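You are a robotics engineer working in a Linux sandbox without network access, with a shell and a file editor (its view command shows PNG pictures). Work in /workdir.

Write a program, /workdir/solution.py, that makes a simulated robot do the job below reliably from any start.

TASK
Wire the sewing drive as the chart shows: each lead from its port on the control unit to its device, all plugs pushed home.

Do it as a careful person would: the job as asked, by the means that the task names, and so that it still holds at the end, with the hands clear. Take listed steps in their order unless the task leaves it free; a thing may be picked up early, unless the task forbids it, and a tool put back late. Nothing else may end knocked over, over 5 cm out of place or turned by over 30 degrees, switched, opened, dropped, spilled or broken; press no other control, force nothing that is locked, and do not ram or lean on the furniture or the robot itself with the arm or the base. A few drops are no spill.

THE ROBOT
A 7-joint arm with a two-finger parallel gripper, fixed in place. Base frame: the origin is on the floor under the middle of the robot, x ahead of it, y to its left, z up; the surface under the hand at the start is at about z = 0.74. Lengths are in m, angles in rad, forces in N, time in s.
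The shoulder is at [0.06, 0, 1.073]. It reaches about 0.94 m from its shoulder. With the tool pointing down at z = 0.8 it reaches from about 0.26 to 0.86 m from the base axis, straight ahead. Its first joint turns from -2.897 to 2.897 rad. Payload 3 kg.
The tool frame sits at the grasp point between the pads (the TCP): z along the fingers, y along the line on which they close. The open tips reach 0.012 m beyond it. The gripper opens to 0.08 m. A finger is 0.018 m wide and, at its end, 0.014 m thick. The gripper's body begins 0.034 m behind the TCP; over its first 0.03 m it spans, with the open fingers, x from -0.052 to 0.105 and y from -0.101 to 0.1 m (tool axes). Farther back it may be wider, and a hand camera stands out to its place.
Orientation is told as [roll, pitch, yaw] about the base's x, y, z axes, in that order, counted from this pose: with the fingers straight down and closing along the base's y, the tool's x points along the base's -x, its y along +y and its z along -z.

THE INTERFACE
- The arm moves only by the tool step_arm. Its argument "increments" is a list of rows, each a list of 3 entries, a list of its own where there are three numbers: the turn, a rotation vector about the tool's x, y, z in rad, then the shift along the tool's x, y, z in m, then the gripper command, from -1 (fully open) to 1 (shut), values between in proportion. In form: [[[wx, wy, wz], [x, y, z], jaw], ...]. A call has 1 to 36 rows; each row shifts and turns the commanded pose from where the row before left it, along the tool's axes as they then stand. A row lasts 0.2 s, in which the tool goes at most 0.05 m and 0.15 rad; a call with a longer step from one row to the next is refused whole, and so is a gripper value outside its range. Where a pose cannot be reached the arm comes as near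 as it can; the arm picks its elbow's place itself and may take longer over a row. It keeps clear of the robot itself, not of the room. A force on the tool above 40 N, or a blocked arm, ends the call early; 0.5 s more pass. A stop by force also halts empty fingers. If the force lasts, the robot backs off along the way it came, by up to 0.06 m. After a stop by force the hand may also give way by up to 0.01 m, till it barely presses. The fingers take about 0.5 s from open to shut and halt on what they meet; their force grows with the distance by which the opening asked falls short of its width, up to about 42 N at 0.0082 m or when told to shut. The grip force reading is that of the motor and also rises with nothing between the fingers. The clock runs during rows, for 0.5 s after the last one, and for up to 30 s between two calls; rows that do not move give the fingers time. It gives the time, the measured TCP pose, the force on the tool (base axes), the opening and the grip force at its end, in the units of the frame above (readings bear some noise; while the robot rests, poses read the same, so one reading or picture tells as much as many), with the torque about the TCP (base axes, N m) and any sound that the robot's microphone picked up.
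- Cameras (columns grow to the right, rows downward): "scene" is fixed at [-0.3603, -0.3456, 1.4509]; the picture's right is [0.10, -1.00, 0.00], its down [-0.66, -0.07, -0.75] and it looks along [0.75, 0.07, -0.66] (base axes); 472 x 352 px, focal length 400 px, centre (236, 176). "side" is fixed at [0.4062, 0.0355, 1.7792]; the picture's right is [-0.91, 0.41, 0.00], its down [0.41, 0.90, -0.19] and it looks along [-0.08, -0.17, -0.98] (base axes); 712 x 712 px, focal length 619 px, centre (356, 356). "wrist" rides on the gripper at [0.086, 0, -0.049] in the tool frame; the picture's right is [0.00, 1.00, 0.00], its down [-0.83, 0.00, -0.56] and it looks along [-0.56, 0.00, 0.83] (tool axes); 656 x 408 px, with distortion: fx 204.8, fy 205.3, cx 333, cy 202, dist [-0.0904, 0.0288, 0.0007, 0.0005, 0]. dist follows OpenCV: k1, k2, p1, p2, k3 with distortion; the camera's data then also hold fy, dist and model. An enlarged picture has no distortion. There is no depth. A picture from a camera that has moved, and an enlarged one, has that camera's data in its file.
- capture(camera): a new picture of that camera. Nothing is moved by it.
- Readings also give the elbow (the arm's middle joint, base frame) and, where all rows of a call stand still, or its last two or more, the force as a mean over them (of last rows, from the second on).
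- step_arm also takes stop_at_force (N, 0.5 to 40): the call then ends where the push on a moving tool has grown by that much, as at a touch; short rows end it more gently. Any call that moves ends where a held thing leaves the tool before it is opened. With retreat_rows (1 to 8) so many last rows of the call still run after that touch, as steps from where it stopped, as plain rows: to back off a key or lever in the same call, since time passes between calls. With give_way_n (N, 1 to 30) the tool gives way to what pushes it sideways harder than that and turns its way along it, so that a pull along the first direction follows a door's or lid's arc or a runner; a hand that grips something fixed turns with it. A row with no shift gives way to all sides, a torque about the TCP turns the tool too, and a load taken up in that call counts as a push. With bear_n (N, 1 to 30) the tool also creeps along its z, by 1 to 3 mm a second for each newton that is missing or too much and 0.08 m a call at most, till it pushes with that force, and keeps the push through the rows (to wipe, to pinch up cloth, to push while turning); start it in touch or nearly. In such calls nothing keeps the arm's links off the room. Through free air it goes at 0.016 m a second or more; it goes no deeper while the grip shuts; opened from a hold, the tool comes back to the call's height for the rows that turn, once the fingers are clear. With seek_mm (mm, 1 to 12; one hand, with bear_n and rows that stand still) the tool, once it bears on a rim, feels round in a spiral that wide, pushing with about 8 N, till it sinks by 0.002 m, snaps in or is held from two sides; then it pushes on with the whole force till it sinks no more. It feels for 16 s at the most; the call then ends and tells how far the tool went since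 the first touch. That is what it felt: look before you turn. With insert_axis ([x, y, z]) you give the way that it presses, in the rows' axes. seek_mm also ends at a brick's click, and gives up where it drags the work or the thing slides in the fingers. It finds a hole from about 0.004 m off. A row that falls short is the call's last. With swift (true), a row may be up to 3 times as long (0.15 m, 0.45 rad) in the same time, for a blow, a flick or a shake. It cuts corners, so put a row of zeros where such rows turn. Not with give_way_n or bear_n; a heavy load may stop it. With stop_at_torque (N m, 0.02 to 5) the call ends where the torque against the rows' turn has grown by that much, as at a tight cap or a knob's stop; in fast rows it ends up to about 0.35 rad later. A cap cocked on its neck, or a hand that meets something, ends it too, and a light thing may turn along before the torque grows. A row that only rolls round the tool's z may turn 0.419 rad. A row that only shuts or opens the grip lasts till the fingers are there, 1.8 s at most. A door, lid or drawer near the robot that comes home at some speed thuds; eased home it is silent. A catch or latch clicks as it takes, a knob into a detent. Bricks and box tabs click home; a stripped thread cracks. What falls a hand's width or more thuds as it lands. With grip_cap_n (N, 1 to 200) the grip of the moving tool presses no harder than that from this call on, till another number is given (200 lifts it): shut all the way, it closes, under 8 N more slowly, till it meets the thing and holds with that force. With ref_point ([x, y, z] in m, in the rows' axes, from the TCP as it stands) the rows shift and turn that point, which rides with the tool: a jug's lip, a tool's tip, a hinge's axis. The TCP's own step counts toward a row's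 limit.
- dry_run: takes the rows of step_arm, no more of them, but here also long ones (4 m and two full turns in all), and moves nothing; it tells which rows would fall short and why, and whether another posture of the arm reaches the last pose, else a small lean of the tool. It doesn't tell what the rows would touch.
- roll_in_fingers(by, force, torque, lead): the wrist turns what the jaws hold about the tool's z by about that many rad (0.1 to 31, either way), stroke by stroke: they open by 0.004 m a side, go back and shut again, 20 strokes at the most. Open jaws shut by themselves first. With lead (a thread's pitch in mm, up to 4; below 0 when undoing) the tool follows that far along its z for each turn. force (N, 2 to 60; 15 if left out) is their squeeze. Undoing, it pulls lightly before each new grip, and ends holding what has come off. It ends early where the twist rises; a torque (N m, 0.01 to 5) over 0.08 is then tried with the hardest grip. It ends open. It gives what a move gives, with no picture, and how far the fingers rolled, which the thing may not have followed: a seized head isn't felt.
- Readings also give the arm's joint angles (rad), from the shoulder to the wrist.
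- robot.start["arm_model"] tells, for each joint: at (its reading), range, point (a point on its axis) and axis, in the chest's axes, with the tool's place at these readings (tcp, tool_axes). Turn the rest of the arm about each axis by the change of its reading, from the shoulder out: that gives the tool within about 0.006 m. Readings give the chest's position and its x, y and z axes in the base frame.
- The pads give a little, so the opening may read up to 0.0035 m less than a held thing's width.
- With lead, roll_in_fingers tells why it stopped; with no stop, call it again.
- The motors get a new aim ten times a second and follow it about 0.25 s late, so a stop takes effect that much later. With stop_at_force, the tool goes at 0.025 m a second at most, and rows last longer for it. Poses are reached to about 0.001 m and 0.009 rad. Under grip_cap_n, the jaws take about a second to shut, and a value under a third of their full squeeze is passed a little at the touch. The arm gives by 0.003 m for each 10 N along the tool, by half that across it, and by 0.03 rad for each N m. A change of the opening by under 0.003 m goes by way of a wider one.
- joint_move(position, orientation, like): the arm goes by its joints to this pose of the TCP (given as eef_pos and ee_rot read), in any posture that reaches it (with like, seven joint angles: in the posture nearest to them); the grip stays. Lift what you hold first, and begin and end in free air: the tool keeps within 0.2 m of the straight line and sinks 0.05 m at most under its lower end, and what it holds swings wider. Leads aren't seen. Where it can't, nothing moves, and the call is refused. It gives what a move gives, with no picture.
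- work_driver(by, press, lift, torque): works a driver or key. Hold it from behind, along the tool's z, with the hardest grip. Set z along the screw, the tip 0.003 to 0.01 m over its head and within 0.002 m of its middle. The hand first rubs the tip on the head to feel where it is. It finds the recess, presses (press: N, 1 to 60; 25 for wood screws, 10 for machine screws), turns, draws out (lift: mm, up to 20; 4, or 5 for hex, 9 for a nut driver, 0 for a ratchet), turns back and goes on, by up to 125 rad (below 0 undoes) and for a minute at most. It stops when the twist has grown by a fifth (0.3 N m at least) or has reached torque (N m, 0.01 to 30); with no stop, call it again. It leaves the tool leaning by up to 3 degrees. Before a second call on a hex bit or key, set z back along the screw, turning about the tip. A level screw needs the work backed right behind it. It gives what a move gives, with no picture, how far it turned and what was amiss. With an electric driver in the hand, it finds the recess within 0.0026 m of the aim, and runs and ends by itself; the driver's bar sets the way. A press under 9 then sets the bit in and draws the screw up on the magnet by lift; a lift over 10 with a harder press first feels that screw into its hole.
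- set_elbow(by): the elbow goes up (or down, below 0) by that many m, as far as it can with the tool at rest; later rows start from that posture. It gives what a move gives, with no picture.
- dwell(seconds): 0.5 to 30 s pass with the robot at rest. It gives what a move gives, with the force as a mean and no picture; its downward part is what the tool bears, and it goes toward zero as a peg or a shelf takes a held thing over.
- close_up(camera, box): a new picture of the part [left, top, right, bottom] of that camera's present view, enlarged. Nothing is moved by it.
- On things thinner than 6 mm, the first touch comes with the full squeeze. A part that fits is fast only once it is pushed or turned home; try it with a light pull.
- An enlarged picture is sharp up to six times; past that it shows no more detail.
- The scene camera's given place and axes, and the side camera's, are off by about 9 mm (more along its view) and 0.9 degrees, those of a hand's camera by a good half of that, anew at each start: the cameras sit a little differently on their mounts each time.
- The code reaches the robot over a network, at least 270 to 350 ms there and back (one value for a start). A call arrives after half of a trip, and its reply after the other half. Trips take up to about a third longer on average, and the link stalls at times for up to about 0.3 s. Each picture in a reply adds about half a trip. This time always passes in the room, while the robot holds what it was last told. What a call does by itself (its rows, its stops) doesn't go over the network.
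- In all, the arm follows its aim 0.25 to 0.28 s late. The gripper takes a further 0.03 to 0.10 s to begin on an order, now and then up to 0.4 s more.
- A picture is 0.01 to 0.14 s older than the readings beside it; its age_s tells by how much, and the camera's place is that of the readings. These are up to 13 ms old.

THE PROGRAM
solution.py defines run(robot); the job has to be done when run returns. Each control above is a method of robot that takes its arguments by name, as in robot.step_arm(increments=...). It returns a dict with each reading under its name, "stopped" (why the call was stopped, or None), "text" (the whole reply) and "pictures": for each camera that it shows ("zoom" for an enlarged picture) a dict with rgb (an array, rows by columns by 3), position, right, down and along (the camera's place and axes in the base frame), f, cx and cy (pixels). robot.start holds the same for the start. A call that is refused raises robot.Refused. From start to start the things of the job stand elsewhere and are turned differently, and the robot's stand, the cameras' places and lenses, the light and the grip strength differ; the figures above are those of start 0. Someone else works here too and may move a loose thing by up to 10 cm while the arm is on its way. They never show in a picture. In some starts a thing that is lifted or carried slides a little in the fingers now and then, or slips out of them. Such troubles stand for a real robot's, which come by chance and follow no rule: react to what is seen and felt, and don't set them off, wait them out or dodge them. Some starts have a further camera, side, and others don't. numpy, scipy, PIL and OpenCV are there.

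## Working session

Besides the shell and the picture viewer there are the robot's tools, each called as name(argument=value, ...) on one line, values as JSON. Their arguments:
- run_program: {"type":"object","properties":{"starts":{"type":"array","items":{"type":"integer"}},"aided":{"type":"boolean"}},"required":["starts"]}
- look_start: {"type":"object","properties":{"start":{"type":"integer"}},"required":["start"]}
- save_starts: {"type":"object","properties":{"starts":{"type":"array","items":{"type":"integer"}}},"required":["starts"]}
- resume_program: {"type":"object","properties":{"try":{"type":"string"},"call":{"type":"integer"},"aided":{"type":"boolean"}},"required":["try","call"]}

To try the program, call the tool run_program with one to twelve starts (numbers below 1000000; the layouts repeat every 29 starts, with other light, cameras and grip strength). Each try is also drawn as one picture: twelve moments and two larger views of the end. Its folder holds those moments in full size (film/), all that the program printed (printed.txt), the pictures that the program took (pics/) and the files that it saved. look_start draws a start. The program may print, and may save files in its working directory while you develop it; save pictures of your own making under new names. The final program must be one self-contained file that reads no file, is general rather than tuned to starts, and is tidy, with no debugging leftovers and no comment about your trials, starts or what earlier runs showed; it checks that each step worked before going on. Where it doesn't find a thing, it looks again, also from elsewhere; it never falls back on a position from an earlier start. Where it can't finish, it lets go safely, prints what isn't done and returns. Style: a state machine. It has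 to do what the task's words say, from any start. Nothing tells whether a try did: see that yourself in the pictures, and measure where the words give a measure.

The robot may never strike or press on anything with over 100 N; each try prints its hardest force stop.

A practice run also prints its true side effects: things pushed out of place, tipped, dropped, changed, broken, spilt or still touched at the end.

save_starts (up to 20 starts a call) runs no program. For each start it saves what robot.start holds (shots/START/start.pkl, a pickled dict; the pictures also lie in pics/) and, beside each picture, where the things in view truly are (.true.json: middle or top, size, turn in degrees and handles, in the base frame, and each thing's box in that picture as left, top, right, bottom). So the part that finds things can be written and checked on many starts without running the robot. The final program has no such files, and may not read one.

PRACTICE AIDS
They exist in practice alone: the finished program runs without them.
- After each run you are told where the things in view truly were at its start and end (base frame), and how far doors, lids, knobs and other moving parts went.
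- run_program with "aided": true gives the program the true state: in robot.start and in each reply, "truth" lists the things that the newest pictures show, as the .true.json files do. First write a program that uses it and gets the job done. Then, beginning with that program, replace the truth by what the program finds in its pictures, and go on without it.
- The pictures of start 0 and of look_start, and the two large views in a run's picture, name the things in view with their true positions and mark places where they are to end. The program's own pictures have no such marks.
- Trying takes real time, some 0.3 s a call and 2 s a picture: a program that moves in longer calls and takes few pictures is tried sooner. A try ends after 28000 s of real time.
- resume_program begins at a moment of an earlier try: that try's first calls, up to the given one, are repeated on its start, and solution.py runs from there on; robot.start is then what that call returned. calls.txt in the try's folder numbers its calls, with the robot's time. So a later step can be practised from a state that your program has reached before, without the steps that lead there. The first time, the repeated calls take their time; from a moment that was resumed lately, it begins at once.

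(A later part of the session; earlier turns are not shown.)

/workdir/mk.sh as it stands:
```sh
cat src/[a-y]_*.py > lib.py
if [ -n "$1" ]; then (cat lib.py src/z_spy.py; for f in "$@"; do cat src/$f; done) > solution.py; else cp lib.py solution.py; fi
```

```bash
cd /workdir; cat src/e_leads.py src/f_plans.py
```

```text
# ---------------------------------------------------------------- seeing the leads

CELL = 0.001
SURVEYED = np.array([[-0.34, -0.40], [0.03, 0.50]])     # near right and far left corner on the bench


class Overhead(View):
    """Views from one place joined into a plan of the bench: rows go ahead, columns to the left."""

    def __init__(self, views, bench, seated):
        self.p, eye = views[0].p, bench.local(views[0].p)
        self.axes = bench.axes @ [[0, 1, 0], [1, 0, 0], [0, 0, -1]]
        self.f = (eye[2] - CABLE_RADIUS) / CELL
        self.centre = ((eye[:2] - SURVEYED[0]) / CELL)[::-1]
        ahead, left = np.meshgrid(*(np.arange(*span, CELL) for span in SURVEYED.T), indexing="ij")
        self.rgb = np.full(ahead.shape + (3,), bench.colour, np.uint8)
        for view in views:
            pixels = view.project(bench.world(ahead, left, CABLE_RADIUS))
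            self.rgb[view.shows(pixels)] = sample(view.rgb, pixels)[view.shows(pixels)]
        self.labels = paint_labels(self, bench)
        for index in range(1, len(COLOURS) + 1):
            parts, _ = ndimage.label(self.labels == index)
            self.labels[(parts > 0) & (np.bincount(parts.ravel())[parts] < 25)] = 0
        for plug in seated:
            hull = cv2.convexHull(self.project(plug.box(0.006)).astype(np.int32))
            cv2.fillConvexPoly(self.labels, hull, len(COLOURS) + 1)

    def mask(self, colour):
        return self.labels == COLOURS.index(colour) + 1


def plug_pattern(yaw, slant, radius):
    """Weights for a plug seen from above at a slant: + on the body and its cone, - around them."""
    axes = attitude(yaw)[:2, :2]

    def drawn(points, shifts=(0,)):
        points = np.concatenate([np.array(points) @ axes.T / CELL + shift for shift in shifts]) + radius
        image = np.zeros((2 * radius + 1,) * 2, np.uint8)
        return cv2.fillConvexPoly(image, cv2.convexHull((points[:, ::-1] * 16).astype(np.int32)), 1, shift=4)

    length, width = PLUG_HALF[:2] - 0.0004
    rear = -length - CONE_LENGTH
    body = drawn(list(itertools.product((-length, length), (-width, width))), (slant * 0.8, -slant * 0.8))
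    tail = (drawn([(-length, -0.004), (-length, 0.004), (rear, 0.002), (rear, -0.002)])
            | drawn(list(itertools.product((rear, rear - 0.008), (-0.001, 0.001))))) & (1 - body)
    around = cv2.dilate(body, np.ones((11, 11))) & (1 - cv2.dilate(body | tail, np.ones((3, 3))))
    return (0.45 * body / body.sum() + 0.2 * tail / max(tail.sum(), 40)
            - 0.35 * around / around.sum()).astype(np.float32)


def find_plugs(plan, bench, colour, mass):
    """Up to two plugs of one colour that lie on the bench, the left one first."""
    radius, slack = 42, 8
    evidence = np.pad(plan.mask(colour).astype(np.float32) - (plan.labels == 0), radius + slack)
    size, mass, found = 2 * (radius + slack) + 1, mass.copy(), []
    for _ in range(5):
        _, amount, _, pixel = cv2.minMaxLoc(mass)
        if amount < 0.55:
            break
        cv2.circle(mass, pixel, 16, 0.0, -1)
        patch = evidence[pixel[1]:pixel[1] + size, pixel[0]:pixel[0] + size]
        slant = (pixel - plan.centre)[::-1] / plan.f * PLUG_HALF[2] / CELL
        trials = []
        for yaw in np.radians(np.arange(0, 360, 8)):
            matches = cv2.matchTemplate(patch, plug_pattern(yaw, slant, radius), cv2.TM_CCORR)
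            _, match, _, shift = cv2.minMaxLoc(matches)
            trials.append((match, yaw, np.add(pixel, shift) - slack))
        match, yaw, pixel = max(trials, key=lambda trial: trial[0])
        found.append((match, Plug(colour, plan.on_level(pixel, bench.z + PLUG_HALF[2]), attitude(bench.yaw + yaw))))
    plugs = []
    for match, plug in sorted(found, key=lambda item: -item[0]):
        if match > 0.6 and len(plugs) < 2 and all(norm(plug.p - other.p) > 0.016 for other in plugs):
            plug, met = fit_plug(plan, bench, plug, LYING, 0.004)
            if met > 0.4:
                plugs.append(plug)
    return sorted(plugs, key=lambda plug: -bench.local(plug.p)[1])


def trace_cable(plan, colour, ends):
    """Cells along a cable, from one of the numbered end regions on. Also tells if they reach the other end."""
    own = plan.mask(colour)
    ease = (cv2.GaussianBlur(own.astype(np.float32), (0, 0), 1.5) ** 2
            + 0.15 * ((plan.labels > 0) & ~own) + 0.04)
    passable = cv2.dilate((plan.labels > 0).astype(np.uint8), np.ones((7, 7))) > 0
    cells, ease, ends, own = np.argwhere(passable), ease[passable], ends[passable], own[passable]
    first, second = cKDTree(cells).query_pairs(2.3, output_type="ndarray").T
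    effort = norm(cells[first] - cells[second]) * 2 / (ease[first] + ease[second])
    graph = sparse.csr_matrix((effort, (first, second)), shape=(len(cells),) * 2)

    def way(sources, targets, pick):
        cost, before, _ = dijkstra(graph, False, np.flatnonzero(sources), True, min_only=True)
        targets = np.flatnonzero(targets & np.isfinite(cost))
        steps = [targets[pick(cost[targets])]] if len(targets) else []
        while steps and before[steps[-1]] >= 0:
            steps.append(before[steps[-1]])
        return cells[steps[::-1]]

    line = way(ends == 1, ends == 2, np.argmin)
    if norm(np.diff(line, axis=0)).sum() * CELL > 0.8 * CABLE_LENGTH:
        return line, True
    return way(ends > 0, own, np.argmax), False


class Lead:
    """A lead on the plan. Places are (ahead, left) on the bench.

    line runs along the cable: from the seated plug (anchor) if there is one, else with the inside of
    the bend on its right. offsets tell how far each point of it is past the cable's middle, and
    hidden counts its points under each other lead."""

    def __init__(self, plan, bench, colour, seated):
        anchor = seated[0] if seated else None
        self.colour, self.anchor = colour, anchor
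        mass = cv2.blur(plan.mask(colour).astype(np.float32), (17, 17))
        self.plugs = find_plugs(plan, bench, colour, mass)
        tips = [bench.local(plug.world([PLUG_HALF[0] + TIP_LENGTH[colour], across, 0]))[:2]
                for plug in self.plugs for across in (-0.005, 0.005)]
        height = 0.8 * SOCKET_HEIGHT if len(seated) == 2 else CABLE_RADIUS      # a connected lead hangs free
        shown = plan.on_level(np.argwhere(plan.mask(colour))[:, ::-1], bench.z + height)
        self.places = np.vstack([bench.local(shown)[:, :2]] + tips)
        lumps, _ = ndimage.label(mass > 0.55)
        largest = 1 + np.argsort(-np.bincount(lumps.ravel())[1:])[:2]
        self.ends = np.reshape(ndimage.center_of_mass(mass, lumps, largest), (-1, 2)) * CELL + SURVEYED[0]
        regions = np.zeros(mass.shape, np.uint8)
        if anchor is None:
            for number, lump in enumerate(largest, 1):
                regions[lumps == lump] = number
        else:
            cv2.circle(regions, plan.project(anchor.world([-PLUG_HALF[0], 0, 0])).astype(int).tolist(), 3, 1, -1)
        self.line, self.offsets, self.hidden = np.zeros((0, 2)), np.zeros(0), collections.Counter()
        cells, self.whole = trace_cable(plan, colour, regions) if regions.any() else ([], False)
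        if len(cells) >= 20:
            self._follow(plan, cells)

    def _follow(self, plan, cells):
        self.hidden.update(COLOURS[label - 1] for label in plan.labels[tuple(cells.T)] if 0 < label <= len(COLOURS))
        line = ndimage.gaussian_filter1d(cells * CELL + SURVEYED[0], 2, axis=0, mode="nearest")
        lengths = np.r_[0, np.cumsum(norm(np.diff(line, axis=0)))]
        marks = np.arange(0, lengths[-1], 0.002)
        self.line = np.column_stack([np.interp(marks, lengths, values) for values in line.T])
        self.offsets = marks - (lengths[-1] if self.whole else CABLE_LENGTH) / 2
        ahead, left = (self.line - self.line.mean(0)).T
        if self.anchor is None and np.sum(ahead[:-1] * left[1:] - ahead[1:] * left[:-1]) > 0:
            self.line, self.offsets = self.line[::-1], -self.offsets[::-1]

    def lies_under(self, other):
        return other is not self and self.hidden[other.colour] > other.hidden[self.colour]


def find_cable(view, bench, lead, p, yaw):
    """The point of a lead's cable next to p, where it heads along yaw; None if the lead has been moved."""
    own = (paint_labels(view, bench) == COLOURS.index(lead.colour) + 1).astype(np.float32)
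    plugs = view.project(np.reshape([plug.p for plug in lead.plugs], (1, -1, 3)))
    if view.shows(plugs).sum() == 2 and sample(own, plugs).max() < 0.5:
        return None
    across, along = np.meshgrid(np.linspace(-0.009, 0.009, 37), np.linspace(-0.008, 0.008, 17))
    seen = sample(own, view.project(p + np.stack([along, across, 0 * along + CABLE_RADIUS], -1) @ attitude(yaw).T))
    if np.mean(seen.sum(1) > 4) < 0.8:
        return None
    return p + np.sum(seen * across) / seen.sum() * heading(yaw + np.pi / 2)


# ---------------------------------------------------------------- choosing grips and places

# Room that the hand keeps out of, on the bench: front, right end, left end, top.
KEEP_OUT = np.array([[0.0, -0.31, 0.31, 0.072],     # the control unit and the devices
                     [0.03, 0.13, 0.22, 0.095],     # the motor
                     [0.036, -0.23, -0.15, 0.145],  # the lamp's neck
                     [-0.16, -1.0, -0.36, 0.03],    # the work beside the drive
                     [0.0, -1.0, -0.36, 0.062],
                     [-1.0, 0.49, 1.0, 1.0]])       # beyond the bench's left end
BENCH_FRONT = -0.25

# Points on the fingers, the gripper's body and the camera, in the tool frame.
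HAND = np.array([(x, y, z) for xs, half, z in (((-0.009, 0.009), 0.03, 0.012), ((-0.02, 0.02), 0.1, -0.034),
                                               ((-0.032, 0.032), 0.104, -0.06), ((-0.054,), 0.02, -0.059),
                                               ((0.096, 0.118), 0.015, -0.042))
                 for x in xs for y in np.linspace(-half, half, 9)])

PINCH_HEIGHT = 0.0134
GRIP_HEIGHT = 0.017
GRIP_PITCH = 0.1

# Leads are laid side by side, their bends on one line, in the order of their devices.
BEND_LINE = -0.215
LAID_HALF_WIDTH = 0.06
BEND_RADIUS = 0.055
SLOTS = dict(zip(sorted(CHART, key=lambda colour: ROW.index(CHART[colour][1])), (0.255, 0.08, -0.105, -0.25)))
SPOTS = tuple(SLOTS.values()) + (0.4, 0.33, 0.17, 0.0, -0.05, -0.18)

Handle = collections.namedtuple("Handle", "place yaw offset")
Grip = collections.namedtuple("Grip", "p axes opening")
Crowd = collections.namedtuple("Crowd", "cables plugs")


def hand_is_clear(bench, p, axes, margin=0.003):
    ahead, left, up = bench.local(p + HAND @ axes.T).T[..., None]
    front, right_end, left_end, top = (KEEP_OUT + margin * np.array([-1, -1, 1, 1])).T
    return not np.any((ahead > front) & (left > right_end) & (left < left_end) & (up < top))


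def crowding(places, middle, yaw, half_size):
    """How many of the places lie in a rectangle."""
    return int(np.all(np.abs((places - middle) @ attitude(yaw)[:2, :2]) < half_size, axis=1).sum())


def overhang(handle):
    """How far a handle lies beyond the bench's front edge, and whether the open fingers do so too."""
    beyond = max(0.0, BENCH_FRONT - handle.place[0])
    return beyond, beyond > 0.004 + np.abs(heading(handle.yaw)[:2]) @ [0.009, 0.023]


def choose_handle(bench, lead, crowd, missed, wanted):
    """Where to pinch a lead's cable: near the wanted offset, in reach, with room for the fingers. May be None."""
    choices, others = [], np.vstack(crowd)
    for k, sense in itertools.product(range(4, len(lead.line) - 4), (1,) if lead.anchor else (1, -1)):
        place, off_wanted = lead.line[k], abs(lead.offsets[k] - wanted)
        handle = Handle(place, bearing(sense * (lead.line[k + 4] - lead.line[k - 4])), sense * lead.offsets[k])
        pose = bench.world(*place, PINCH_HEIGHT), tool_axes(bench.yaw + handle.yaw)
        if (off_wanted < (0.12 if lead.whole or lead.anchor else 0.06) and np.all(norm(lead.ends - place) > 0.04)
                and in_reach(*pose) and hand_is_clear(bench, *pose)):
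            beyond, fingers_free = overhang(handle)
            cost = (off_wanted + 0.04 * (sense < 0) + beyond + 0.05 * (beyond > 0.012 and not fingers_free)
                    + 0.02 * np.sqrt(crowding(others, place, handle.yaw, [0.012, 0.025]))
                    + 0.1 * (crowding(others, place, handle.yaw, [0.02, 0.011]) > 0)
                    + 0.04 * sum(norm(place - other) < 0.025 for other in missed))
            choices.append((cost, handle))
    return min(choices, key=lambda choice: choice[0])[1] if choices else None


def choose_grip(bench, plug, crowd):
    """How to take a lying plug with the hand clear of all else, or None. The jaws straighten a skewed plug."""
    for skew in (0.0, 0.15, -0.15, 0.3, -0.3, 0.45, -0.45, 0.6, -0.6):
        p = plug.world([-0.002 - 0.005 * abs(skew), 0, 0]) * [1, 1, 0] + (bench.z + GRIP_HEIGHT) * UP
        grip = Grip(p, tool_axes(plug.yaw + skew, GRIP_PITCH), 0.026 + 0.027 * abs(skew))
        middle, yaw = bench.local(p)[:2], plug.yaw + skew - bench.yaw
        if (crowding(crowd.cables, middle, yaw, [0.01, grip.opening / 2 + 0.003]) < 5
                and not crowding(crowd.plugs, middle, yaw, [0.012, grip.opening / 2 + 0.017])
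                and in_reach(p, grip.axes) and hand_is_clear(bench, p, grip.axes)):
            return grip
    return None


def lifting_path(bench, lead, handle):
    """Tool poses that raise a pinched lead till it hangs over its plugs, without dragging them."""
    towards = np.minimum(lead.ends.mean(0), [-0.04, max(SPOTS)]) - handle.place
    stretch = 1 + abs(handle.offset) / 0.22
    return [eased(bench.world(*(handle.place + share * towards), height * stretch), tool_axes(bench.yaw + handle.yaw))
            for share, height in ((0.1, 0.07), (0.3, 0.14), (0.6, 0.19), (0.8, 0.26))]


def laying_path(bench, spot, offset):
    """Tool poses that set a hanging lead's plugs down and draw the cable back, so that they lie flat."""
    arc = np.clip(offset / BEND_RADIUS, -np.pi / 2, np.pi / 2)
    rest = np.array([BEND_LINE + BEND_RADIUS * (1 - np.cos(arc) - abs(arc)) + abs(offset),
                     spot + BEND_RADIUS * np.sin(arc)])
    twist = -np.clip(9.3 * offset, -0.9, 0.9)
    poses = []
    for ahead, height, hang in ((0.125, 0.26, 1), (0.119, 0.19, 1), (0.068, 0.15, 0.6), (0.026, 0.08, 0.2),
                                (0.01, 0.05, 0.1), (0.0, 0.025, 0)):
        place = rest + attitude(twist)[:2, :2] @ [ahead + 0.3 * hang * abs(offset), -0.7 * hang * offset]
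        poses.append(eased(bench.world(place[0], min(place[1], max(SPOTS)), height + hang * abs(offset)),
                           tool_axes(bench.yaw + np.pi / 2 + twist)))
    return [pose for pose in poses if in_reach(*pose)]


def spreading_path(bench, anchor, handle, swing):
    """Tool poses that lay a half connected lead straight back from its socket, then round by the angle swing."""
    step = 0.002
    yaws = np.pi + swing * np.clip((np.arange(0, CABLE_LENGTH / 2 + handle.offset, step) - 0.13) / 0.12, 0, 1)
    rear = bench.local(anchor.world([-PLUG_HALF[0], 0, 0]))
    place = rear[:2] + 0.95 * step * np.array([np.cos(yaws).sum(), np.sin(yaws).sum()])
    poses = [turned_towards(bench.world(*place, height), tool_axes(bench.yaw + handle.yaw), bench.yaw + yaws[-1])
             for height in (0.07, 0.045, 0.025)]
    return [pose for pose in poses if in_reach(*pose)]


def dragging_path(bench, grip, side, yaw):
    """Tool poses that draw a lead straight along the bench by one plug, turning to yaw; or None."""
    ahead, left, _ = bench.local(grip.p)
    goal = np.clip(left + side * (CABLE_LENGTH + 0.06), min(SPOTS), max(SPOTS))
    poses = [eased(bench.world(ahead, left, 0.1), tool_axes(bearing(-grip.axes[:, 0])))]
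    for across, height in ((left + 0.3 * (goal - left), 0.1), (goal, 0.06), (goal, 0.025)):
        poses.append(turned_towards(bench.world(-0.17, across, height), poses[-1][1], yaw))
    return poses if all(in_reach(*pose) and hand_is_clear(bench, *pose) for pose in poses) else None


def plan_carries(leads, ready, movable, taken):
    """The cheapest series of (lead, spot) that leaves each lead ready in its slot.

    A carry costs more if the lead lies under another, or is laid over one or over a taken span."""
    spans = [(lead.places[:, 1].min(), lead.places[:, 1].max()) for lead in leads]
    unmoved = np.inf

    def left_to_do(layout):
        return sum(spot != SLOTS[lead.colour] and not (spot == unmoved and lead in ready)
                   for lead, spot in zip(leads, layout))

    def span(k, spot):
        return spans[k] if spot == unmoved else (spot - LAID_HALF_WIDTH, spot + LAID_HALF_WIDTH)

    def overlap(first, second):
        return min(first[1], second[1]) - max(first[0], second[0])

    def price(layout, k, goal):
        others = {leads[j]: span(j, spot) for j, spot in enumerate(layout) if j != k}
        covers = sum(layout[k] == unmoved and leads[k].lies_under(lead) and overlap(spans[k], other) > -0.015
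                     for lead, other in others.items())
        return 1 + 4 * covers + 60 * sum(max(0.0, overlap(span(k, goal), other)) for other in [*others.values(), *taken])

    queue, seen = [(0, 0.0, (unmoved,) * len(leads), ())], set()
    while queue:
        _, cost, layout, carries = heapq.heappop(queue)
        if not left_to_do(layout):
            return [(leads[k], spot) for k, spot in carries]
        if layout not in seen:
            seen.add(layout)
            for k, goal in itertools.product(range(len(leads)), SPOTS):
                after = layout[:k] + (goal,) + layout[k + 1:]
                if leads[k] in movable and after not in seen:
                    total = cost + price(layout, k, goal)
                    heapq.heappush(queue, (total + left_to_do(after), total, after, carries + ((k, goal),)))
    return []
```

```bash
cd /workdir; cat src/g_job.py
```

```text
# ---------------------------------------------------------------- the state machine

MAX_STEPS = 300
MAX_TROUBLES = 20


class State(enum.Enum):
    FIND_PORTS = enum.auto()
    CALIBRATE = enum.auto()
    FIND_DEVICES = enum.auto()
    SURVEY = enum.auto()
    CHOOSE = enum.auto()
    PINCH_CABLE = enum.auto()
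    CARRY_LEAD = enum.auto()
    SPREAD_LEAD = enum.auto()
    DRAG_LEAD = enum.auto()
    GRASP_PLUG = enum.auto()
    ALIGN_PLUG = enum.auto()
    ENTER_SOCKET = enum.auto()
    PUSH_HOME = enum.auto()
    CHECK_PLUG = enum.auto()
    REGRIP_PLUG = enum.auto()
    INSPECT = enum.auto()
    RECOVER = enum.auto()
    DONE = enum.auto()


class Job:
    """Each state is the method of the same name: it does its step, checks it and names the next state."""

    def __init__(self, robot):
        self.robot, self.arm = robot, Arm(robot)
        self.sockets, self.views, self.bench = {}, [], None
        self.seated = {}            # socket -> the plug that was seen home in it
        self.leads = {}             # colour -> the lead as last surveyed
        self.awkward = set()        # colours of leads whose plugs could not be taken as they lie
        self.missed = []            # places where pinching a cable has failed
        self.lays = collections.Counter()   # how often each lead has been laid out for plugging in
        self.drags = collections.Counter()  # how often each lead was to be drawn into the open
        self.spreads = 0            # how often the present free plug has been drawn out
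        self.lead = self.handle = self.path = None
        self.plug = self.target = self.held = None
        self.unchecked = False      # a plug may have been left in the target socket
        self.troubles = 0

    def run(self):
        state = State.FIND_PORTS
        for _ in range(MAX_STEPS):
            state = self.step(state)
            if state is State.DONE or self.troubles > MAX_TROUBLES:
                break
        self.finish()

    def step(self, state):
        try:
            return getattr(self, state.name.lower())()
        except (Trouble, self.robot.Refused) as trouble:
            print("%s: %s" % (state.name, trouble))
            self.troubles += 1
            return State.RECOVER

    # ------------------------------------------------------------ finding the sockets

    def find_ports(self):
        arm, z = self.arm, NOMINAL_TABLE_Z + SOCKET_HEIGHT
        towards = guess_direction(self.robot.start["pictures"]["scene"])
        for swing, turned, out in ((0, 0, 0.40), (0, 0, 0.33), (0.3, 0.3, 0.38), (-0.3, -0.3, 0.38),
                                   (0.3, 0.8, 0.33), (-0.3, -0.8, 0.33)):
            yaw = towards + turned
            place = out * heading(towards + swing) + (z + 0.225) * UP
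            try:
                arm.take_posture(place, tool_axes(yaw))
            except self.robot.Refused:
                continue
            middle = place * [1, 1, 0] + 0.12 * heading(yaw) + z * UP
            view = arm.look([middle + attitude(yaw) @ [ahead, left, 0]
                             for ahead in (-0.1, 0.1) for left in (-0.22, 0.22)])
            self.sockets = find_ports(find_plates(view, z))
            if self.sockets:
                return State.CALIBRATE
        raise Trouble("the control unit was not found")

    def control_unit(self):
        return Socket(np.mean([self.sockets[name].p for name in PORTS], axis=0), self.sockets["A"].yaw)

    def visit(self, target, points, azimuth, elevation, distance, pitch, roll):
        """A picture of the points with the camera at this direction and distance from the target."""
        yaw = self.sockets["A"].yaw + azimuth
        self.arm.aim_camera(target - distance * attitude(yaw, -elevation)[:, 0], tool_axes(yaw, pitch, roll))
        return self.arm.look(points)

    def refine(self):
        """Fit the camera and the sockets to all views. Returns how often each socket was seen well."""
        sightings = [(view, name, measure_plate(view, self.sockets[name], 0.003))
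                     for view, names in self.views for name in names]
        sightings = [sighting for sighting in sightings if sighting[2] is not None]
        if len(sightings) < 8:
            return collections.Counter()
        self.arm.correction, self.sockets, errors = adjust(sightings, self.sockets, self.arm.correction)
        return collections.Counter(name for (_, name, _), error in zip(sightings, errors) if error < 1.5)

    def calibrate(self):
        """See the ports from several sides, which also tells how the camera sits on the hand."""
        self.views = []
        target = self.control_unit().p
        corners = [self.sockets[name].corners(2.6) for name in PORTS]
        for stand in ((0.45, 0.85, 0.175, 0.1, 0.3), (0.2, 0.97, 0.16, -0.15, -0.25), (0, 0.75, 0.17, 0.15, 0),
                      (-0.45, 0.85, 0.175, 0.1, -0.3), (-0.2, 0.97, 0.16, -0.15, 0.25)):
            self.views.append((self.visit(target, corners, *stand), PORTS))
        middles = [(view, name, view.project(np.tile(plate, (4, 1)))) for view, _ in self.views
                   for plate in find_plates(view, target[2])
                   for name in PORTS if norm(plate - self.sockets[name].p) < 0.45 * PORT_PITCH]
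        if len(middles) >= 8:
            self.arm.correction, self.sockets, _ = adjust(middles, self.sockets, self.arm.correction, 0.0)
        self.refine()
        if sum(self.refine().values()) < 12:
            raise Trouble("the ports were not seen clearly")
        return State.FIND_DEVICES

    def find_devices(self):
        """Two devices stand in line on either side of the control unit."""
        unit = self.control_unit()
        frame = attitude(unit.yaw)
        for names, side in ((ROW[:2], 1), (ROW[-2:], -1)):
            span = unit.on_face(side * np.array([0.12, 0.32]), np.array([-0.03, 0.03]))
            for stand in ((0, 0.85, 0.17, 0, 0), (0.2 * side, 0.75, 0.17, 0.1, 0), (0, 0.95, 0.2, -0.1, 0)):
                view = self.visit(span.mean(0), span, *stand)
                plates = (np.reshape(find_plates(view, unit.p[2]), (-1, 3)) - unit.p) @ frame
                plates = plates[(np.abs(plates[:, 0]) < 0.03) & (side * plates[:, 1] > 0.1)]
                if len(plates) != len(names):
                    continue
                for name, plate in zip(names, plates[np.argsort(-plates[:, 1])]):
                    self.sockets[name] = Socket(unit.p + frame @ plate, unit.yaw)
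                self.views.append((view, names))
                seen = self.refine()
                if all(seen[name] for name in names):
                    break
            else:
                raise Trouble("the sockets of %s and %s were not found" % names)
        self.bench = Bench(self.sockets)
        self.arm.rise(0.08)
        return State.SURVEY

    # ------------------------------------------------------------ deciding what comes next

    def survey(self):
        """Look down on the whole bench; if a lead is missed, look again from elsewhere."""
        arm, bench = self.arm, self.bench
        (near, right), (far, left) = SURVEYED
        for side in (0.05, -0.1, 0.2):
            axes = tool_axes(bench.yaw, -0.35)
            arm.take_posture(bench.world(-0.14, side, 0.42) - axes @ MOUNT_P, axes)
            views = [arm.look([bench.world(ahead, across) for ahead in (near, far) for across in span])
                     for span in ((right, side + 0.02), (side - 0.02, left))]
            if bench.colour is None:
                bench.learn_colour(views[0])
            plan = Overhead(views, bench, self.seated.values())
            for colour, ends in CHART.items():
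                self.leads[colour] = Lead(plan, bench, colour, [self.seated[end] for end in ends if end in self.seated])
            if all(len(lead.line) or not self.open_sockets(colour) for colour, lead in self.leads.items()):
                break
        return State.CHOOSE

    def open_sockets(self, colour):
        """The lead's sockets that are still empty, the device first."""
        return [name for name in CHART[colour][::-1] if name not in self.seated]

    def crowd(self, lead, plug=None):
        """Places taken up by the other leads, and by all plugs but the given one."""
        plugs = [other for any_lead in self.leads.values() for other in any_lead.plugs
                 if plug is None or norm(other.p - plug.p) > 0.001]
        footprints = [other.footprint() for other in plugs + list(self.seated.values())]
        return Crowd(np.vstack([other.places for other in self.leads.values() if other is not lead]),
                     self.bench.local(np.reshape(footprints, (-1, 3)))[:, :2])

    def can_take(self, lead, plug, most_turned):
        return (lead.colour not in self.awkward and abs(wrap(plug.yaw - self.bench.yaw)) < most_turned
                and choose_grip(self.bench, plug, self.crowd(lead, plug)) is not None)

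    def is_ready(self, lead):
        """The lead lies in its slot without a loop, and both plugs can be taken."""
        return (lead.whole and len(lead.plugs) == 2 and abs(lead.line[:, 1].mean() - SLOTS[lead.colour]) < 0.045
                and all(self.can_take(lead, plug, 1.0) for plug in lead.plugs))

    def choose(self):
        """Finish a lead that is half connected; else sort the loose ones; else begin on the innermost."""
        for colour, lead in self.leads.items():
            if len(self.open_sockets(colour)) == 1:
                return self.go_on_with(lead)
        if len(self.seated) == len(ROW):
            return State.INSPECT
        loose = [lead for colour, lead in self.leads.items() if self.open_sockets(colour)]
        ready = [lead for lead in loose if self.is_ready(lead)]
        handles = {lead: choose_handle(self.bench, lead, self.crowd(lead), self.missed,
                                       (0.0, 0.0, 0.02, -0.02)[self.lays[lead.colour] % 4]) for lead in loose}
        for lead in loose:
            if not handles[lead] and lead not in ready and self.plan_drag(lead):
                return State.GRASP_PLUG
        loose = [lead for lead in loose if handles[lead] or lead in ready]
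        if not loose:
            raise Trouble("a lead is out of sight or out of reach")
        taken = [sorted(self.bench.local(self.sockets[name].p)[1] for name in CHART[colour])
                 for colour in COLOURS if not self.open_sockets(colour)]
        carries = plan_carries(loose, ready, [lead for lead in loose if handles[lead]], taken)
        if carries:
            self.lead, spot = carries[0]
            self.handle = handles[self.lead]
            self.path = laying_path(self.bench, spot, self.handle.offset)
            self.lays[self.lead.colour] += spot == SLOTS[self.lead.colour]
            return State.PINCH_CABLE
        self.lead = min(ready, key=lambda lead: abs(SLOTS[lead.colour]))
        port, self.target = CHART[self.lead.colour]
        self.plug = self.lead.plugs[0 if ROW.index(self.target) < ROW.index(port) else 1]
        return State.GRASP_PLUG

    def plan_drag(self, lead):
        """Pick a plug by which a lead that cannot be pinched may be drawn into the open. True if there is one."""
        side = 1 if sum(self.bench.local(plug.p)[1] - np.mean(SPOTS) for plug in lead.plugs) < 0 else -1
        choices = []
        for plug, spin in itertools.product(lead.plugs[::side], (0.0, np.pi)):
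            plug = plug.moved([0, 0, 0, 0, 0, spin])
            grip = choose_grip(self.bench, plug, self.crowd(lead, plug))
            path = grip and dragging_path(self.bench, grip, side, self.bench.yaw + side * np.pi / 2 + spin)
            if path:
                choices.append((plug, path))
        if choices:
            self.lead, self.target = lead, None
            self.plug, self.path = choices[self.drags[lead.colour] % len(choices)]
            self.drags[lead.colour] += 1
        return bool(choices)

    def go_on_with(self, lead):
        """Take the free plug of a half connected lead, or first draw it out to where it can be taken."""
        bench = self.bench
        self.lead, (self.target,) = lead, self.open_sockets(lead.colour)
        if lead.plugs and self.can_take(lead, lead.plugs[0], 1.7):
            self.plug = lead.plugs[0]
            return State.GRASP_PLUG
        side = np.sign((lead.anchor.p - self.sockets[self.target].p) @ bench.axes[:, 1])
        swing = side * (2.2, 1.9, 2.6)[self.spreads % 3]
        self.spreads += 1
        self.handle = choose_handle(bench, lead, self.crowd(lead), self.missed, 0.125)
        self.path = self.handle and spreading_path(bench, lead.anchor, self.handle, swing)
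        if not self.path:
            raise Trouble("the free %s plug cannot be taken" % lead.colour)
        return State.PINCH_CABLE

    # ------------------------------------------------------------ sorting the leads

    def pinch_cable(self):
        arm, bench, lead, handle = self.arm, self.bench, self.lead, self.handle
        p, axes = bench.world(*handle.place), tool_axes(bench.yaw + handle.yaw)
        self.missed.append(handle.place)
        arm.take_posture(*eased(p + 0.17 * UP, axes))
        arm.plan_opening(0.018)
        arm.go(*eased(p + 0.06 * UP, axes))
        view = arm.look([p + side * axes[:, 1] for side in (-0.03, 0.03)] + list(bench.world(*lead.line.T))
                        + [plug.p for plug in lead.plugs])
        p = find_cable(view, bench, lead, p, bench.yaw + handle.yaw)
        if p is None:
            raise Trouble("the %s lead is no longer where it was" % lead.colour)
        sag = 0.004 if overhang(handle)[1] else 0.0
        arm.go(*eased(p + 0.032 * UP, axes), step=0.015)
        arm.lower(p + (PINCH_HEIGHT - sag) * UP, axes, 0.0006)
        arm.set_opening(0.0, grip_cap_n=15)
        if arm.halted:      # a fingertip has caught on the bench
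            arm.go(arm.p + 0.001 * UP)
            arm.set_opening(0.0)
        if not 0.4 * CABLE_RADIUS < arm.width / 2 < 1.2 * CABLE_RADIUS:
            raise Trouble("the %s cable was missed" % lead.colour)
        self.missed.clear()
        return State.CARRY_LEAD if lead.anchor is None else State.SPREAD_LEAD

    def carry_lead(self):
        self.arm.glide(lifting_path(self.bench, self.lead, self.handle), step=0.025)
        return self.lay_down()

    def spread_lead(self):
        self.arm.glide([eased(self.arm.p + 0.055 * UP, self.arm.axes)], step=0.015)
        return self.lay_down()

    def drag_lead(self):
        for pose in self.path[:-1]:
            self.arm.follow([pose], step=0.02, stop_at_force=10)
        return self.set_down()

    def lay_down(self):
        """A move ends if the cable slips out; the next survey tells how the lead has come to lie."""
        self.arm.travel(*self.path[0])
        self.arm.glide(self.path[:-1] or self.path, step=0.02)
        return self.set_down()

    def set_down(self):
        self.arm.attempt(self.path[-1:], step=0.005, stop_at_force=4)
        self.arm.release(0.14)
        self.held = None
        self.awkward.discard(self.lead.colour)
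        return State.SURVEY

    # ------------------------------------------------------------ plugging in

    def grasp_plug(self):
        arm, bench, crowd = self.arm, self.bench, self.crowd(self.lead, self.plug)
        grip = choose_grip(bench, self.plug, crowd)
        arm.take_posture(*eased(grip.p + 0.15 * UP, grip.axes))
        arm.plan_opening(grip.opening)
        arm.go(*eased(grip.p + 0.045 * UP, grip.axes))
        plug, met = fit_plug(arm.look(self.plug.box(0.012)), bench, self.plug, LYING, 0.004)
        grip = choose_grip(bench, plug, crowd)
        if met < 0.5 or grip is None:
            raise Trouble("the %s plug is no longer where it was" % plug.colour)
        self.awkward.add(plug.colour)
        self.shut_on(plug, grip)
        if self.target is None:
            return State.DRAG_LEAD
        if arm.width < 0.0155:
            raise Trouble("the %s plug lies on its side" % plug.colour)
        self.awkward.discard(plug.colour)
        behind = arm.p - 0.025 * heading(bearing(-arm.axes[:, 0])) + 0.004 * UP
        if in_reach(behind, arm.axes) and hand_is_clear(bench, behind, arm.axes):
            arm.go(behind, step=0.015)      # draws the tip out from under any cable
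        return State.ALIGN_PLUG

    def shut_on(self, plug, grip):
        arm = self.arm
        arm.plan_opening(grip.opening)
        arm.go(grip.p + 0.016 * UP, grip.axes, step=0.015)
        arm.lower(grip.p, grip.axes, 0.0015)
        arm.set_opening(0.0, grip_cap_n=200)
        if not 0.014 < arm.width < 0.018:
            raise Trouble("the %s plug was missed" % plug.colour)
        self.held = Plug(plug.colour, (plug.p - arm.p) @ arm.axes * [1, 0, 1], tool_axes(0.0, GRIP_PITCH).T)

    def plug_at(self, name, gap):
        """A socket's plug with its body this far before the plate."""
        colour = next(colour for colour, ends in CHART.items() if name in ends)
        return Plug(colour, self.sockets[name].p - (PLUG_HALF[0] + gap) * self.bench.axes[:, 0], self.bench.axes)

    def tool_at(self, gap):
        """The tool pose that holds the plug in line with its socket at this gap."""
        plug = self.plug_at(self.target, gap)
        axes = plug.axes @ self.held.axes.T
        return plug.p - axes @ self.held.p, axes

    def held_plug(self):
        return Plug(self.held.colour, self.arm.p + self.arm.axes @ self.held.p, self.arm.axes @ self.held.axes)

    def gap(self):
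        return (self.plug_at(self.target, 0.0).p - self.held_plug().p) @ self.bench.axes[:, 0]

    def look_at_held(self):
        """See how the plug sits in the fingers."""
        arm = self.arm

        def in_sight(points):
            x, y, _ = ((points - arm.p) @ arm.axes).T
            return (np.abs(y) < 0.0065) | (x > 0.010)

        view = arm.look(self.held_plug().box(0.008))
        for reach in (0.003, 0.008):
            plug, met = fit_plug(view, self.bench, self.held_plug(), HELD, reach, in_sight)
            if met > 0.6:
                self.held = Plug(plug.colour, (plug.p - arm.p) @ arm.axes, arm.axes.T @ plug.axes)
                return plug
        raise Trouble("the plug is not seen clearly in the fingers")

    def align_plug(self):
        """Carry the plug before its socket and correct by sight till its tip is in line."""
        arm, tip = self.arm, TIP_LENGTH[self.held.colour]
        p, axes = self.tool_at(0.06)
        raised = arm.p * [1, 1, 0] + (p[2] + 0.022) * UP
        arm.follow([(raised, arm.axes), (p + 0.022 * UP, axes), self.tool_at(tip + 0.012)], step=0.02)
        for _ in range(5):
            plug = self.look_at_held()
            error = (plug.world([PLUG_HALF[0] + tip, 0, 0]) - self.sockets[self.target].p) @ self.bench.axes
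            if error[0] > -0.005 and norm(error[1:]) < 0.0004:
                break
            if not hand_is_clear(self.bench, *self.tool_at(0.0), margin=0.0):
                raise Trouble("the plug has slid too far in the fingers")
            arm.go(*self.tool_at(tip + 0.003), step=0.005)
        return State.ENTER_SOCKET

    def enter_socket(self):
        """Push gently till the tip is in; if it meets the rim, feel for the hole."""
        arm, tip = self.arm, TIP_LENGTH[self.held.colour]
        self.unchecked = True
        arm.attempt([self.tool_at(tip - 0.005)], step=0.001, stop_at_force=8)
        if self.gap() > tip - 0.003:
            arm.feel(self.bench.axes[:, 0])
        if self.gap() > tip - 0.003:
            raise Trouble("the %s plug does not enter %s" % (self.held.colour, self.target))
        return State.PUSH_HOME

    def push_home(self):
        arm = self.arm
        arm.attempt([(arm.p + (self.gap() + 0.004) * self.bench.axes[:, 0], arm.axes)], step=0.002, stop_at_force=20)
        arm.set_opening(0.026)
        self.held = None
        arm.go(arm.p + 0.04 * UP, step=0.02)
        return State.CHECK_PLUG

    def look_at_socket(self, name):
        """The plug that sticks in a socket, or None, and whether it is home."""
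        home = self.plug_at(name, 0.0)
        view = self.arm.look(home.box(0.015))
        for gap in (0.0, 0.006):
            plug, met = fit_plug(view, self.bench, self.plug_at(name, gap), SEATED, 0.004)
            out, *aside = (home.p - plug.p) @ home.axes
            if met > 0.5 and norm(aside) < 0.002:
                return plug, out < 0.001
        return None, False

    def hover_over(self, name):
        self.arm.raise_elbow()
        self.arm.go(self.sockets[name].p + 0.09 * UP - 0.025 * self.bench.axes[:, 0], tool_axes(self.bench.yaw))

    def stand_back(self):
        self.arm.go(self.arm.p + 0.1 * UP - 0.04 * self.bench.axes[:, 0])

    def check_plug(self):
        self.unchecked = False
        self.plug, home = self.look_at_socket(self.target)
        if not home:
            self.hover_over(self.target)
            self.plug, home = self.look_at_socket(self.target)
        if self.plug is None:
            raise Trouble("no plug is seen in %s" % self.target)
        if not home:
            return State.REGRIP_PLUG
        self.seated[self.target], self.spreads = self.plug, 0
        self.stand_back()
        return State.SURVEY

    def regrip_plug(self):
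        """Take hold of a plug that sticks in its socket but is not home."""
        self.troubles += 1
        self.unchecked = True
        p = self.plug.world([-0.005, 0, GRIP_HEIGHT - PLUG_HALF[2]])
        grip = Grip(p, tool_axes(self.bench.yaw, GRIP_PITCH), 0.026)
        self.arm.plan_opening(grip.opening)
        self.arm.go(p + 0.035 * UP, grip.axes)
        self.shut_on(self.plug, grip)
        return State.PUSH_HOME

    def inspect(self):
        """Look at every socket once more."""
        self.arm.plan_opening(0.08)
        for self.target in ROW:
            self.hover_over(self.target)
            if not self.look_at_socket(self.target)[1]:
                del self.seated[self.target]
                return State.CHECK_PLUG
        self.stand_back()
        return State.DONE

    # ------------------------------------------------------------ when a step has failed

    def let_go(self):
        """Set down whatever is in the fingers, away from the sockets, and raise the hand."""
        arm, bench = self.arm, self.bench
        if bench is not None:
            ahead, left, up = bench.local(arm.p)
            if arm.jaw > 0.99 and arm.width > CABLE_RADIUS and up > GRIP_HEIGHT + 0.005:
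                ahead = min(ahead, -0.08) if self.held else BEND_LINE
                if arm.attempt([(bench.world(ahead, left, up), arm.axes)], step=0.005, stop_at_force=20):
                    arm.attempt([eased(bench.world(ahead, left, 0.022), tool_axes(bearing(-arm.axes[:, 0])))],
                                step=0.005, stop_at_force=8)
        self.held = None
        arm.release(max(0.04, NOMINAL_TABLE_Z + 0.18 - arm.p[2]))

    def recover(self):
        self.let_go()
        if self.unchecked:
            return State.CHECK_PLUG
        return State.FIND_PORTS if self.bench is None else State.SURVEY

    def finish(self):
        self.let_go()
        for colour in COLOURS:
            for name in self.open_sockets(colour):
                print("Not done: the %s lead is not plugged into %s." % (colour, name))


def run(robot):
    Job(robot).run()
```

```bash
cd /workdir; nproc; for i in $(seq 1 55); do [ -f /tmp/bash_jobs.1000/27ecdd49f5da/rc ] && break; sleep 10; done; cat /tmp/bash_jobs.1000/27ecdd49f5da/stdout | tail -40 | cut -c1-1500; cat /tmp/bash_jobs.1000/27ecdd49f5da/stderr | tail; cat src/z_fault.py src/z_dev5.py src/z_spy.py; cat /tmp/sum.sh
```

```text
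2
green 248 [1.2 2.6 7.5]
yellow 241 [  1.7   2.9 220.6]
red 241 [ 1.2  3.  73.7]
blue 247 [1.8 2.7 6.2]
[('018_start10', 114, 'green', 2, 154), ('018_start13', 82, 'red', 2, 146), ('018_start14', 19, 'blue', 2, 238), ('018_start14', 113, 'red', 2, 146), ('018_start17', 84, 'green', 2, 154), ('018_start21', 69, 'red', 1, 0), ('018_start21', 88, 'yellow', 0, 304), ('018_start21', 88, 'red', 2, 98), ('019_start2', 57, 'red', 2, 142), ('019_start2', 95, 'red', 2, 156), ('019_start22', 94, 'blue', 2, 144), ('019_start22', 130, 'green', 2, 144), ('019_start22', 130, 'blue', 2, 142), ('019_start23', 19, 'yellow', 1, 296), ('019_start25', 96, 'red', 2, 152), ('019_start25', 137, 'red', 2, 148), ('019_start26', 56, 'green', 2, 154), ('019_start4', 136, 'red', 2, 146), ('019_start9', 94, 'red', 2, 156), ('019_start9', 132, 'red', 2, 106), ('020_start0', 44, 'red', 2, 88), ('020_start0', 56, 'red', 2, 88), ('020_start0', 68, 'red', 2, 88), ('020_start15', 90, 'red', 2, 144), ('020_start21', 56, 'red', 0, 0), ('020_start21', 62, 'red', 0, 0), ('020_start21', 86, 'red', 0, 0), ('020_start28', 40, 'yellow', 2, 0), ('020_start28', 40, 'blue', 1, 328), ('020_start28', 62, 'yellow', 0, 0), ('020_start28', 62, 'red', 2, 146), ('020_start28', 68, 'yellow', 0, 0), ('020_start6', 55, 'green', 2, 140), ('020_start6', 129, 'red', 2, 152), ('020_start8', 92, 'red', 2, 144), ('020_start8', 104, 'red', 2, 158)]
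green 248 [1.2 2.6 7.5]
yellow 243 [  1.7   2.9 220.6]
red 242 [ 1.2  3.  73.7]
blue 247 [1.8 2.7 6.1]
[('018_start10', 114, 'green', 2, 154), ('018_start13', 82, 'red', 2, 144), ('018_start14', 19, 'blue', 2, 238), ('018_start14', 113, 'red', 2, 146), ('018_start17', 84, 'green', 2, 154), ('018_start21', 69, 'red', 2, 0), ('018_start21', 88, 'red', 2, 98), ('019_start2', 57, 'red', 2, 158), ('019_start2', 95, 'red', 2, 142), ('019_start22', 94, 'blue', 2, 144), ('019_start22', 130, 'green', 2, 144), ('019_start22', 130, 'blue', 2, 142), ('019_start23', 19, 'yellow', 1, 296), ('019_start25', 96, 'red', 2, 152), ('019_start25', 137, 'red', 2, 148), ('019_start26', 56, 'green', 2, 154), ('019_start4', 136, 'red', 2, 146), ('019_start9', 94, 'red', 2, 156), ('019_start9', 132, 'red', 2, 106), ('020_start0', 44, 'red', 2, 88), ('020_start0', 56, 'red', 2, 88), ('020_start0', 68, 'red', 2, 88), ('020_start15', 90, 'red', 2, 144), ('020_start21', 56, 'red', 0, 0), ('020_start21', 62, 'red', 0, 0), ('020_start21', 86, 'red', 0, 0), ('020_start28', 40, 'yellow', 2, 0), ('020_start28', 40, 'blue', 1, 328), ('020_start28', 62, 'yellow', 0, 0), ('020_start28', 62, 'red', 2, 146), ('020_start28', 68, 'yellow', 0, 0), ('020_start6', 55, 'green', 2, 140), ('020_start6', 129, 'red', 2, 152), ('020_start8', 92, 'red', 2, 144), ('020_start8', 104, 'red', 2, 158)]
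020/0:39 [('green', 302, True, 2), ('yellow', 302, True, 2), ('red', 88, False, 2), ('blue', 304, True, 2)]
   State.GRASP_PLUG red None [([-0.077, 0.306, 0.1], -2.8), ([-0.17, 0.198, 0.1], -2.24), ([-0.17, -0.054, 0.06], -1.57), ([-0.17, -0.054, 0.025], -1.57)] 6.5
020/8:93 [('green', 296, True, 2), ('yellow', 300, True, 2), ('red', 144, False, 2), ('blue', 300, True, 2)]
   State.GRASP_PLUG red None [([-0.129, 0.056, 0.1], -1.04), ([-0.17, 0.159, 0.1], 1.58), ([-0.17, 0.4, 0.06], 1.57), ([-0.17, 0.4, 0.025], 1.57)] 6.3
020/18:250 [('green', 300, True, 2), ('yellow', 302, True, 2), ('red', 100, False, 2), ('blue', 304, True, 2)]
   State.GRASP_PLUG red None [([-0.091, 0.15, 0.1], -0.33), ([-0.17, 0.042, 0.1], 1.57), ([-0.17, -0.21, 0.06], 1.57), ([-0.17, -0.21, 0.025], 1.57)] 5.5
020/21:155 [('green', 70, False, 2), ('yellow', 300, True, 2), ('red', 0, False, 0), ('blue', 308, True, 2)]
   State.GRASP_PLUG green None [([-0.118, 0.213, 0.1], -2.44), ([-0.17, 0.105, 0.1], -2.76), ([-0.17, -0.147, 0.06], -1.57), ([-0.17, -0.147, 0.025], -1.57)] 3.9
020/15:91 [('green', 300, True, 2), ('yellow', 302, True, 2), ('red', 144, False, 2), ('blue', 306, True, 2)]
   State.GRASP_PLUG red None [([-0.114, -0.004, 0.1], 2.45), ([-0.17, 0.104, 0.1], 1.57), ([-0.17, 0.356, 0.06], 1.57), ([-0.17, 0.356, 0.025], 1.57)] 6.4
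020/27:363:motor:C:lamp:B:lift:D:treadle [('green', 366, False, 1), ('yellow', 318, False, 0), ('red', 320, False, 0), ('blue', 384, False, 0)]
   State.PINCH_CABLE green Handle(place=array([-0.12109551,  0.17024685]), yaw=0.01351865172009815, offset=np.float64(0.094)) [([-0.202, 0.198, 0.07], -0.92), ([-0.202, 0.198, 0.045], -0.92), ([-0.202, 0.198, 0.025], -0.92)] 1.7
import random
_get=Spy.__getattr__
RNG=None; LEFT=3
def _getattr(s,name):
    call=_get(s,name)
    if name!='step_arm': return call
    def faulty(**kw):
        global RNG,LEFT
        if RNG is None: RNG=random.Random(int(np.asarray(s.start['pictures']['wrist']['rgb']).sum())+SEED)
        rows=kw['increments']; a=JOB.arm
        if LEFT and len(kw)==1 and rows[0][2]>0.99 and a.width>0.002 and len(rows)>4 and RNG.random()<(P_CABLE if a.width<0.01 else P_PLUG):
            k=RNG.randrange(len(rows)//4,len(rows)); LEFT-=1; z=[0,0,0]
            log('FAULT',s.n,'cable' if a.width<0.01 else 'plug')
            r=call(increments=rows[:min(k,32)]+[[z,z,0.25]]*2)
            log('    dropped at',JOB.bench.local(np.array(r['eef_pos'])).round(3))
            r=dict(call(increments=[[z,z,1.0]]*2)); r['stopped']='slip'; return r
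        return call(**kw)
    return faulty
Spy.__getattr__=_getattr
SEED=0; P_CABLE=0.07; P_PLUG=0.07
import traceback
_fit=fit_plug; _plan=plan_carries
JOB=None
def fit_plug(view,bench,guess,spread,reach,usable=None):
    p,met=_fit(view,bench,guess,spread,reach,usable)
    if not isinstance(view,Overhead):
        log('    fit',guess.colour,'met %.2f'%met,'at',(bench.local(p.p)*1e3).round(1),'d',((p.p-guess.p)@guess.axes*1e3).round(1),'rot',turn_vector(bench.axes.T@p.axes).round(3))
        T=[t for t in (JOB.robot.truth or []) if t['name']==guess.colour+' plug']
        if T:
            t=min(T,key=lambda t:norm(np.array(t['centre'])-p.p)); log('      truth',(bench.local(np.array(t['centre']))*1e3).round(1),t['tilt'])
    return p,met
def plan_carries(leads,ready,movable,taken):
    r=_plan(leads,ready,movable,taken)
    log('    plan ready',[l.colour for l in ready],'stuck',[l.colour for l in leads if l not in movable],r and [(l.colour,s) for l,s in r]); return r
class Dev(Job):
    def step(s,state):
        log('STATE',state.name,s.robot.n)
        try: r=getattr(s,state.name.lower())()
        except (Trouble,s.robot.Refused) as e:
            log('TROUBLE',state.name,e); (state is State.CHOOSE and s.troubles>5) or print('T',s.robot.n,state.name,e); s.troubles+=1; r=State.RECOVER
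        b=s.bench
        if r is State.CHOOSE:
            pickle.dump(dict(cal=s.arm.correction, colour=b.colour, sockets={n:(k.p,k.yaw) for n,k in s.sockets.items()}), open('log.pkl','wb'))
            for c,L in s.leads.items():
                if s.open_sockets(c): log('    lead',c,[(*(b.local(p.p)[:2]*1e3).round().astype(int).tolist(),round(np.degrees(wrap(p.yaw-b.yaw)))) for p in L.plugs],'bend',len(L.line) and (L.line[np.argmin(np.abs(L.offsets))]*1e3).round().tolist(),'len',len(L.line)*2,{k:v for k,v in L.hidden.items() if k!=c})
        if r is State.PINCH_CABLE: log('    carry',s.lead.colour,b.local(s.path[-1][0]).round(3),'handle',s.handle.place.round(3),round(np.degrees(s.handle.yaw)),'s',round(s.handle.offset,3))
        if r is State.GRASP_PLUG: log('    take',s.plug.colour,s.target,(b.local(s.plug.p)*1e3).round())
        if r in (State.PUSH_HOME,): log('    gap',round(s.gap()*1e3,1))
        return r
def run(robot):
    global JOB
    JOB=Dev(Spy(robot)); log('shoulder?')
    try: JOB.run()
    except Exception: log(traceback.format_exc()); raise
    log('END',len(JOB.seated),'troubles',JOB.troubles,'calls',JOB.robot.n); print('END',len(JOB.seated),JOB.troubles,JOB.robot.n)

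import pickle, time
LOG = open('log.txt', 'w')
def log(*a):
    print(*a, file=LOG); LOG.flush()
class Spy:
    def __init__(s, robot):
        s._r = robot; s.start = robot.start
        if 'wrist' not in s.start.get('pictures',{}):
            r=robot.dwell(seconds=0.5); s.start=dict(r); s.start['pictures']=robot.capture(camera='wrist')['pictures']
        pass; s.Refused = robot.Refused; s.n = 0; s.truth=None
    def __getattr__(s, name):
        fn = getattr(s._r, name)
        def call(**kw):
            try: r = fn(**kw)
            except s.Refused as e:
                log('   REFUSED', name, e); raise
            s.n += 1
            if 'truth' in r and r.get('pictures'): s.truth = r['truth']
            if 'eef_pos' in r:
                extra = [l for l in r['text'].split('\n') if l.split(':')[0] not in ('time','eef_pos','ee_rot','force','ft_torque','width','grasp_force','joint angles','elbow',"joints allow a turn about the tool's z of",'chest position','chest axes')]
                log('   #%d %s t=%s p=%s q=%s F=%s w=%s %s' % (s.n, name, r['time'], r['eef_pos'], np.round(r['joint angles'],2).tolist(), r['force'], r['width'], extra or ''))
            elif 'pictures' in r:
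                for c, p in r['pictures'].items():
                    pickle.dump((s.n, c, {k: v for k, v in p.items() if k != 'rgb'}, cv2.imencode('.png', np.asarray(p['rgb'])[..., ::-1])[1], r.get('truth')), PICS); PICS.flush()
                log('   #%d %s %s' % (s.n, name, kw.get('camera')))
            return r
        return call
PICS = open('pics.pkl', 'wb')
for d in $(ls -d runs/$1_* | sort -t t -k3 -n); do echo "$(basename $d) clicks $(grep -c 'snap\|click' $d/log.txt) carries $(grep -c 'STATE CARRY' $d/log.txt) spreads $(grep -c 'STATE SPREAD' $d/log.txt) feel $(grep -c 'first touch\|spiral' $d/log.txt) leant $(grep -c leant $d/log.txt) refused $(grep -c REFUSED $d/log.txt) $(grep END $d/log.txt)"; grep TROUBLE $d/log.txt; done
```

```bash
cd /workdir; sh mk.sh z_dev5.py; python3 -c "import ast;ast.parse(open('solution.py').read())"; ls runs | tail -3; df -h . | tail -1; du -sh runs
```

```text
020_start28
020_start6
020_start8
/dev/vda        252G  4.3G   77G   6% /
2.8G	runs
```

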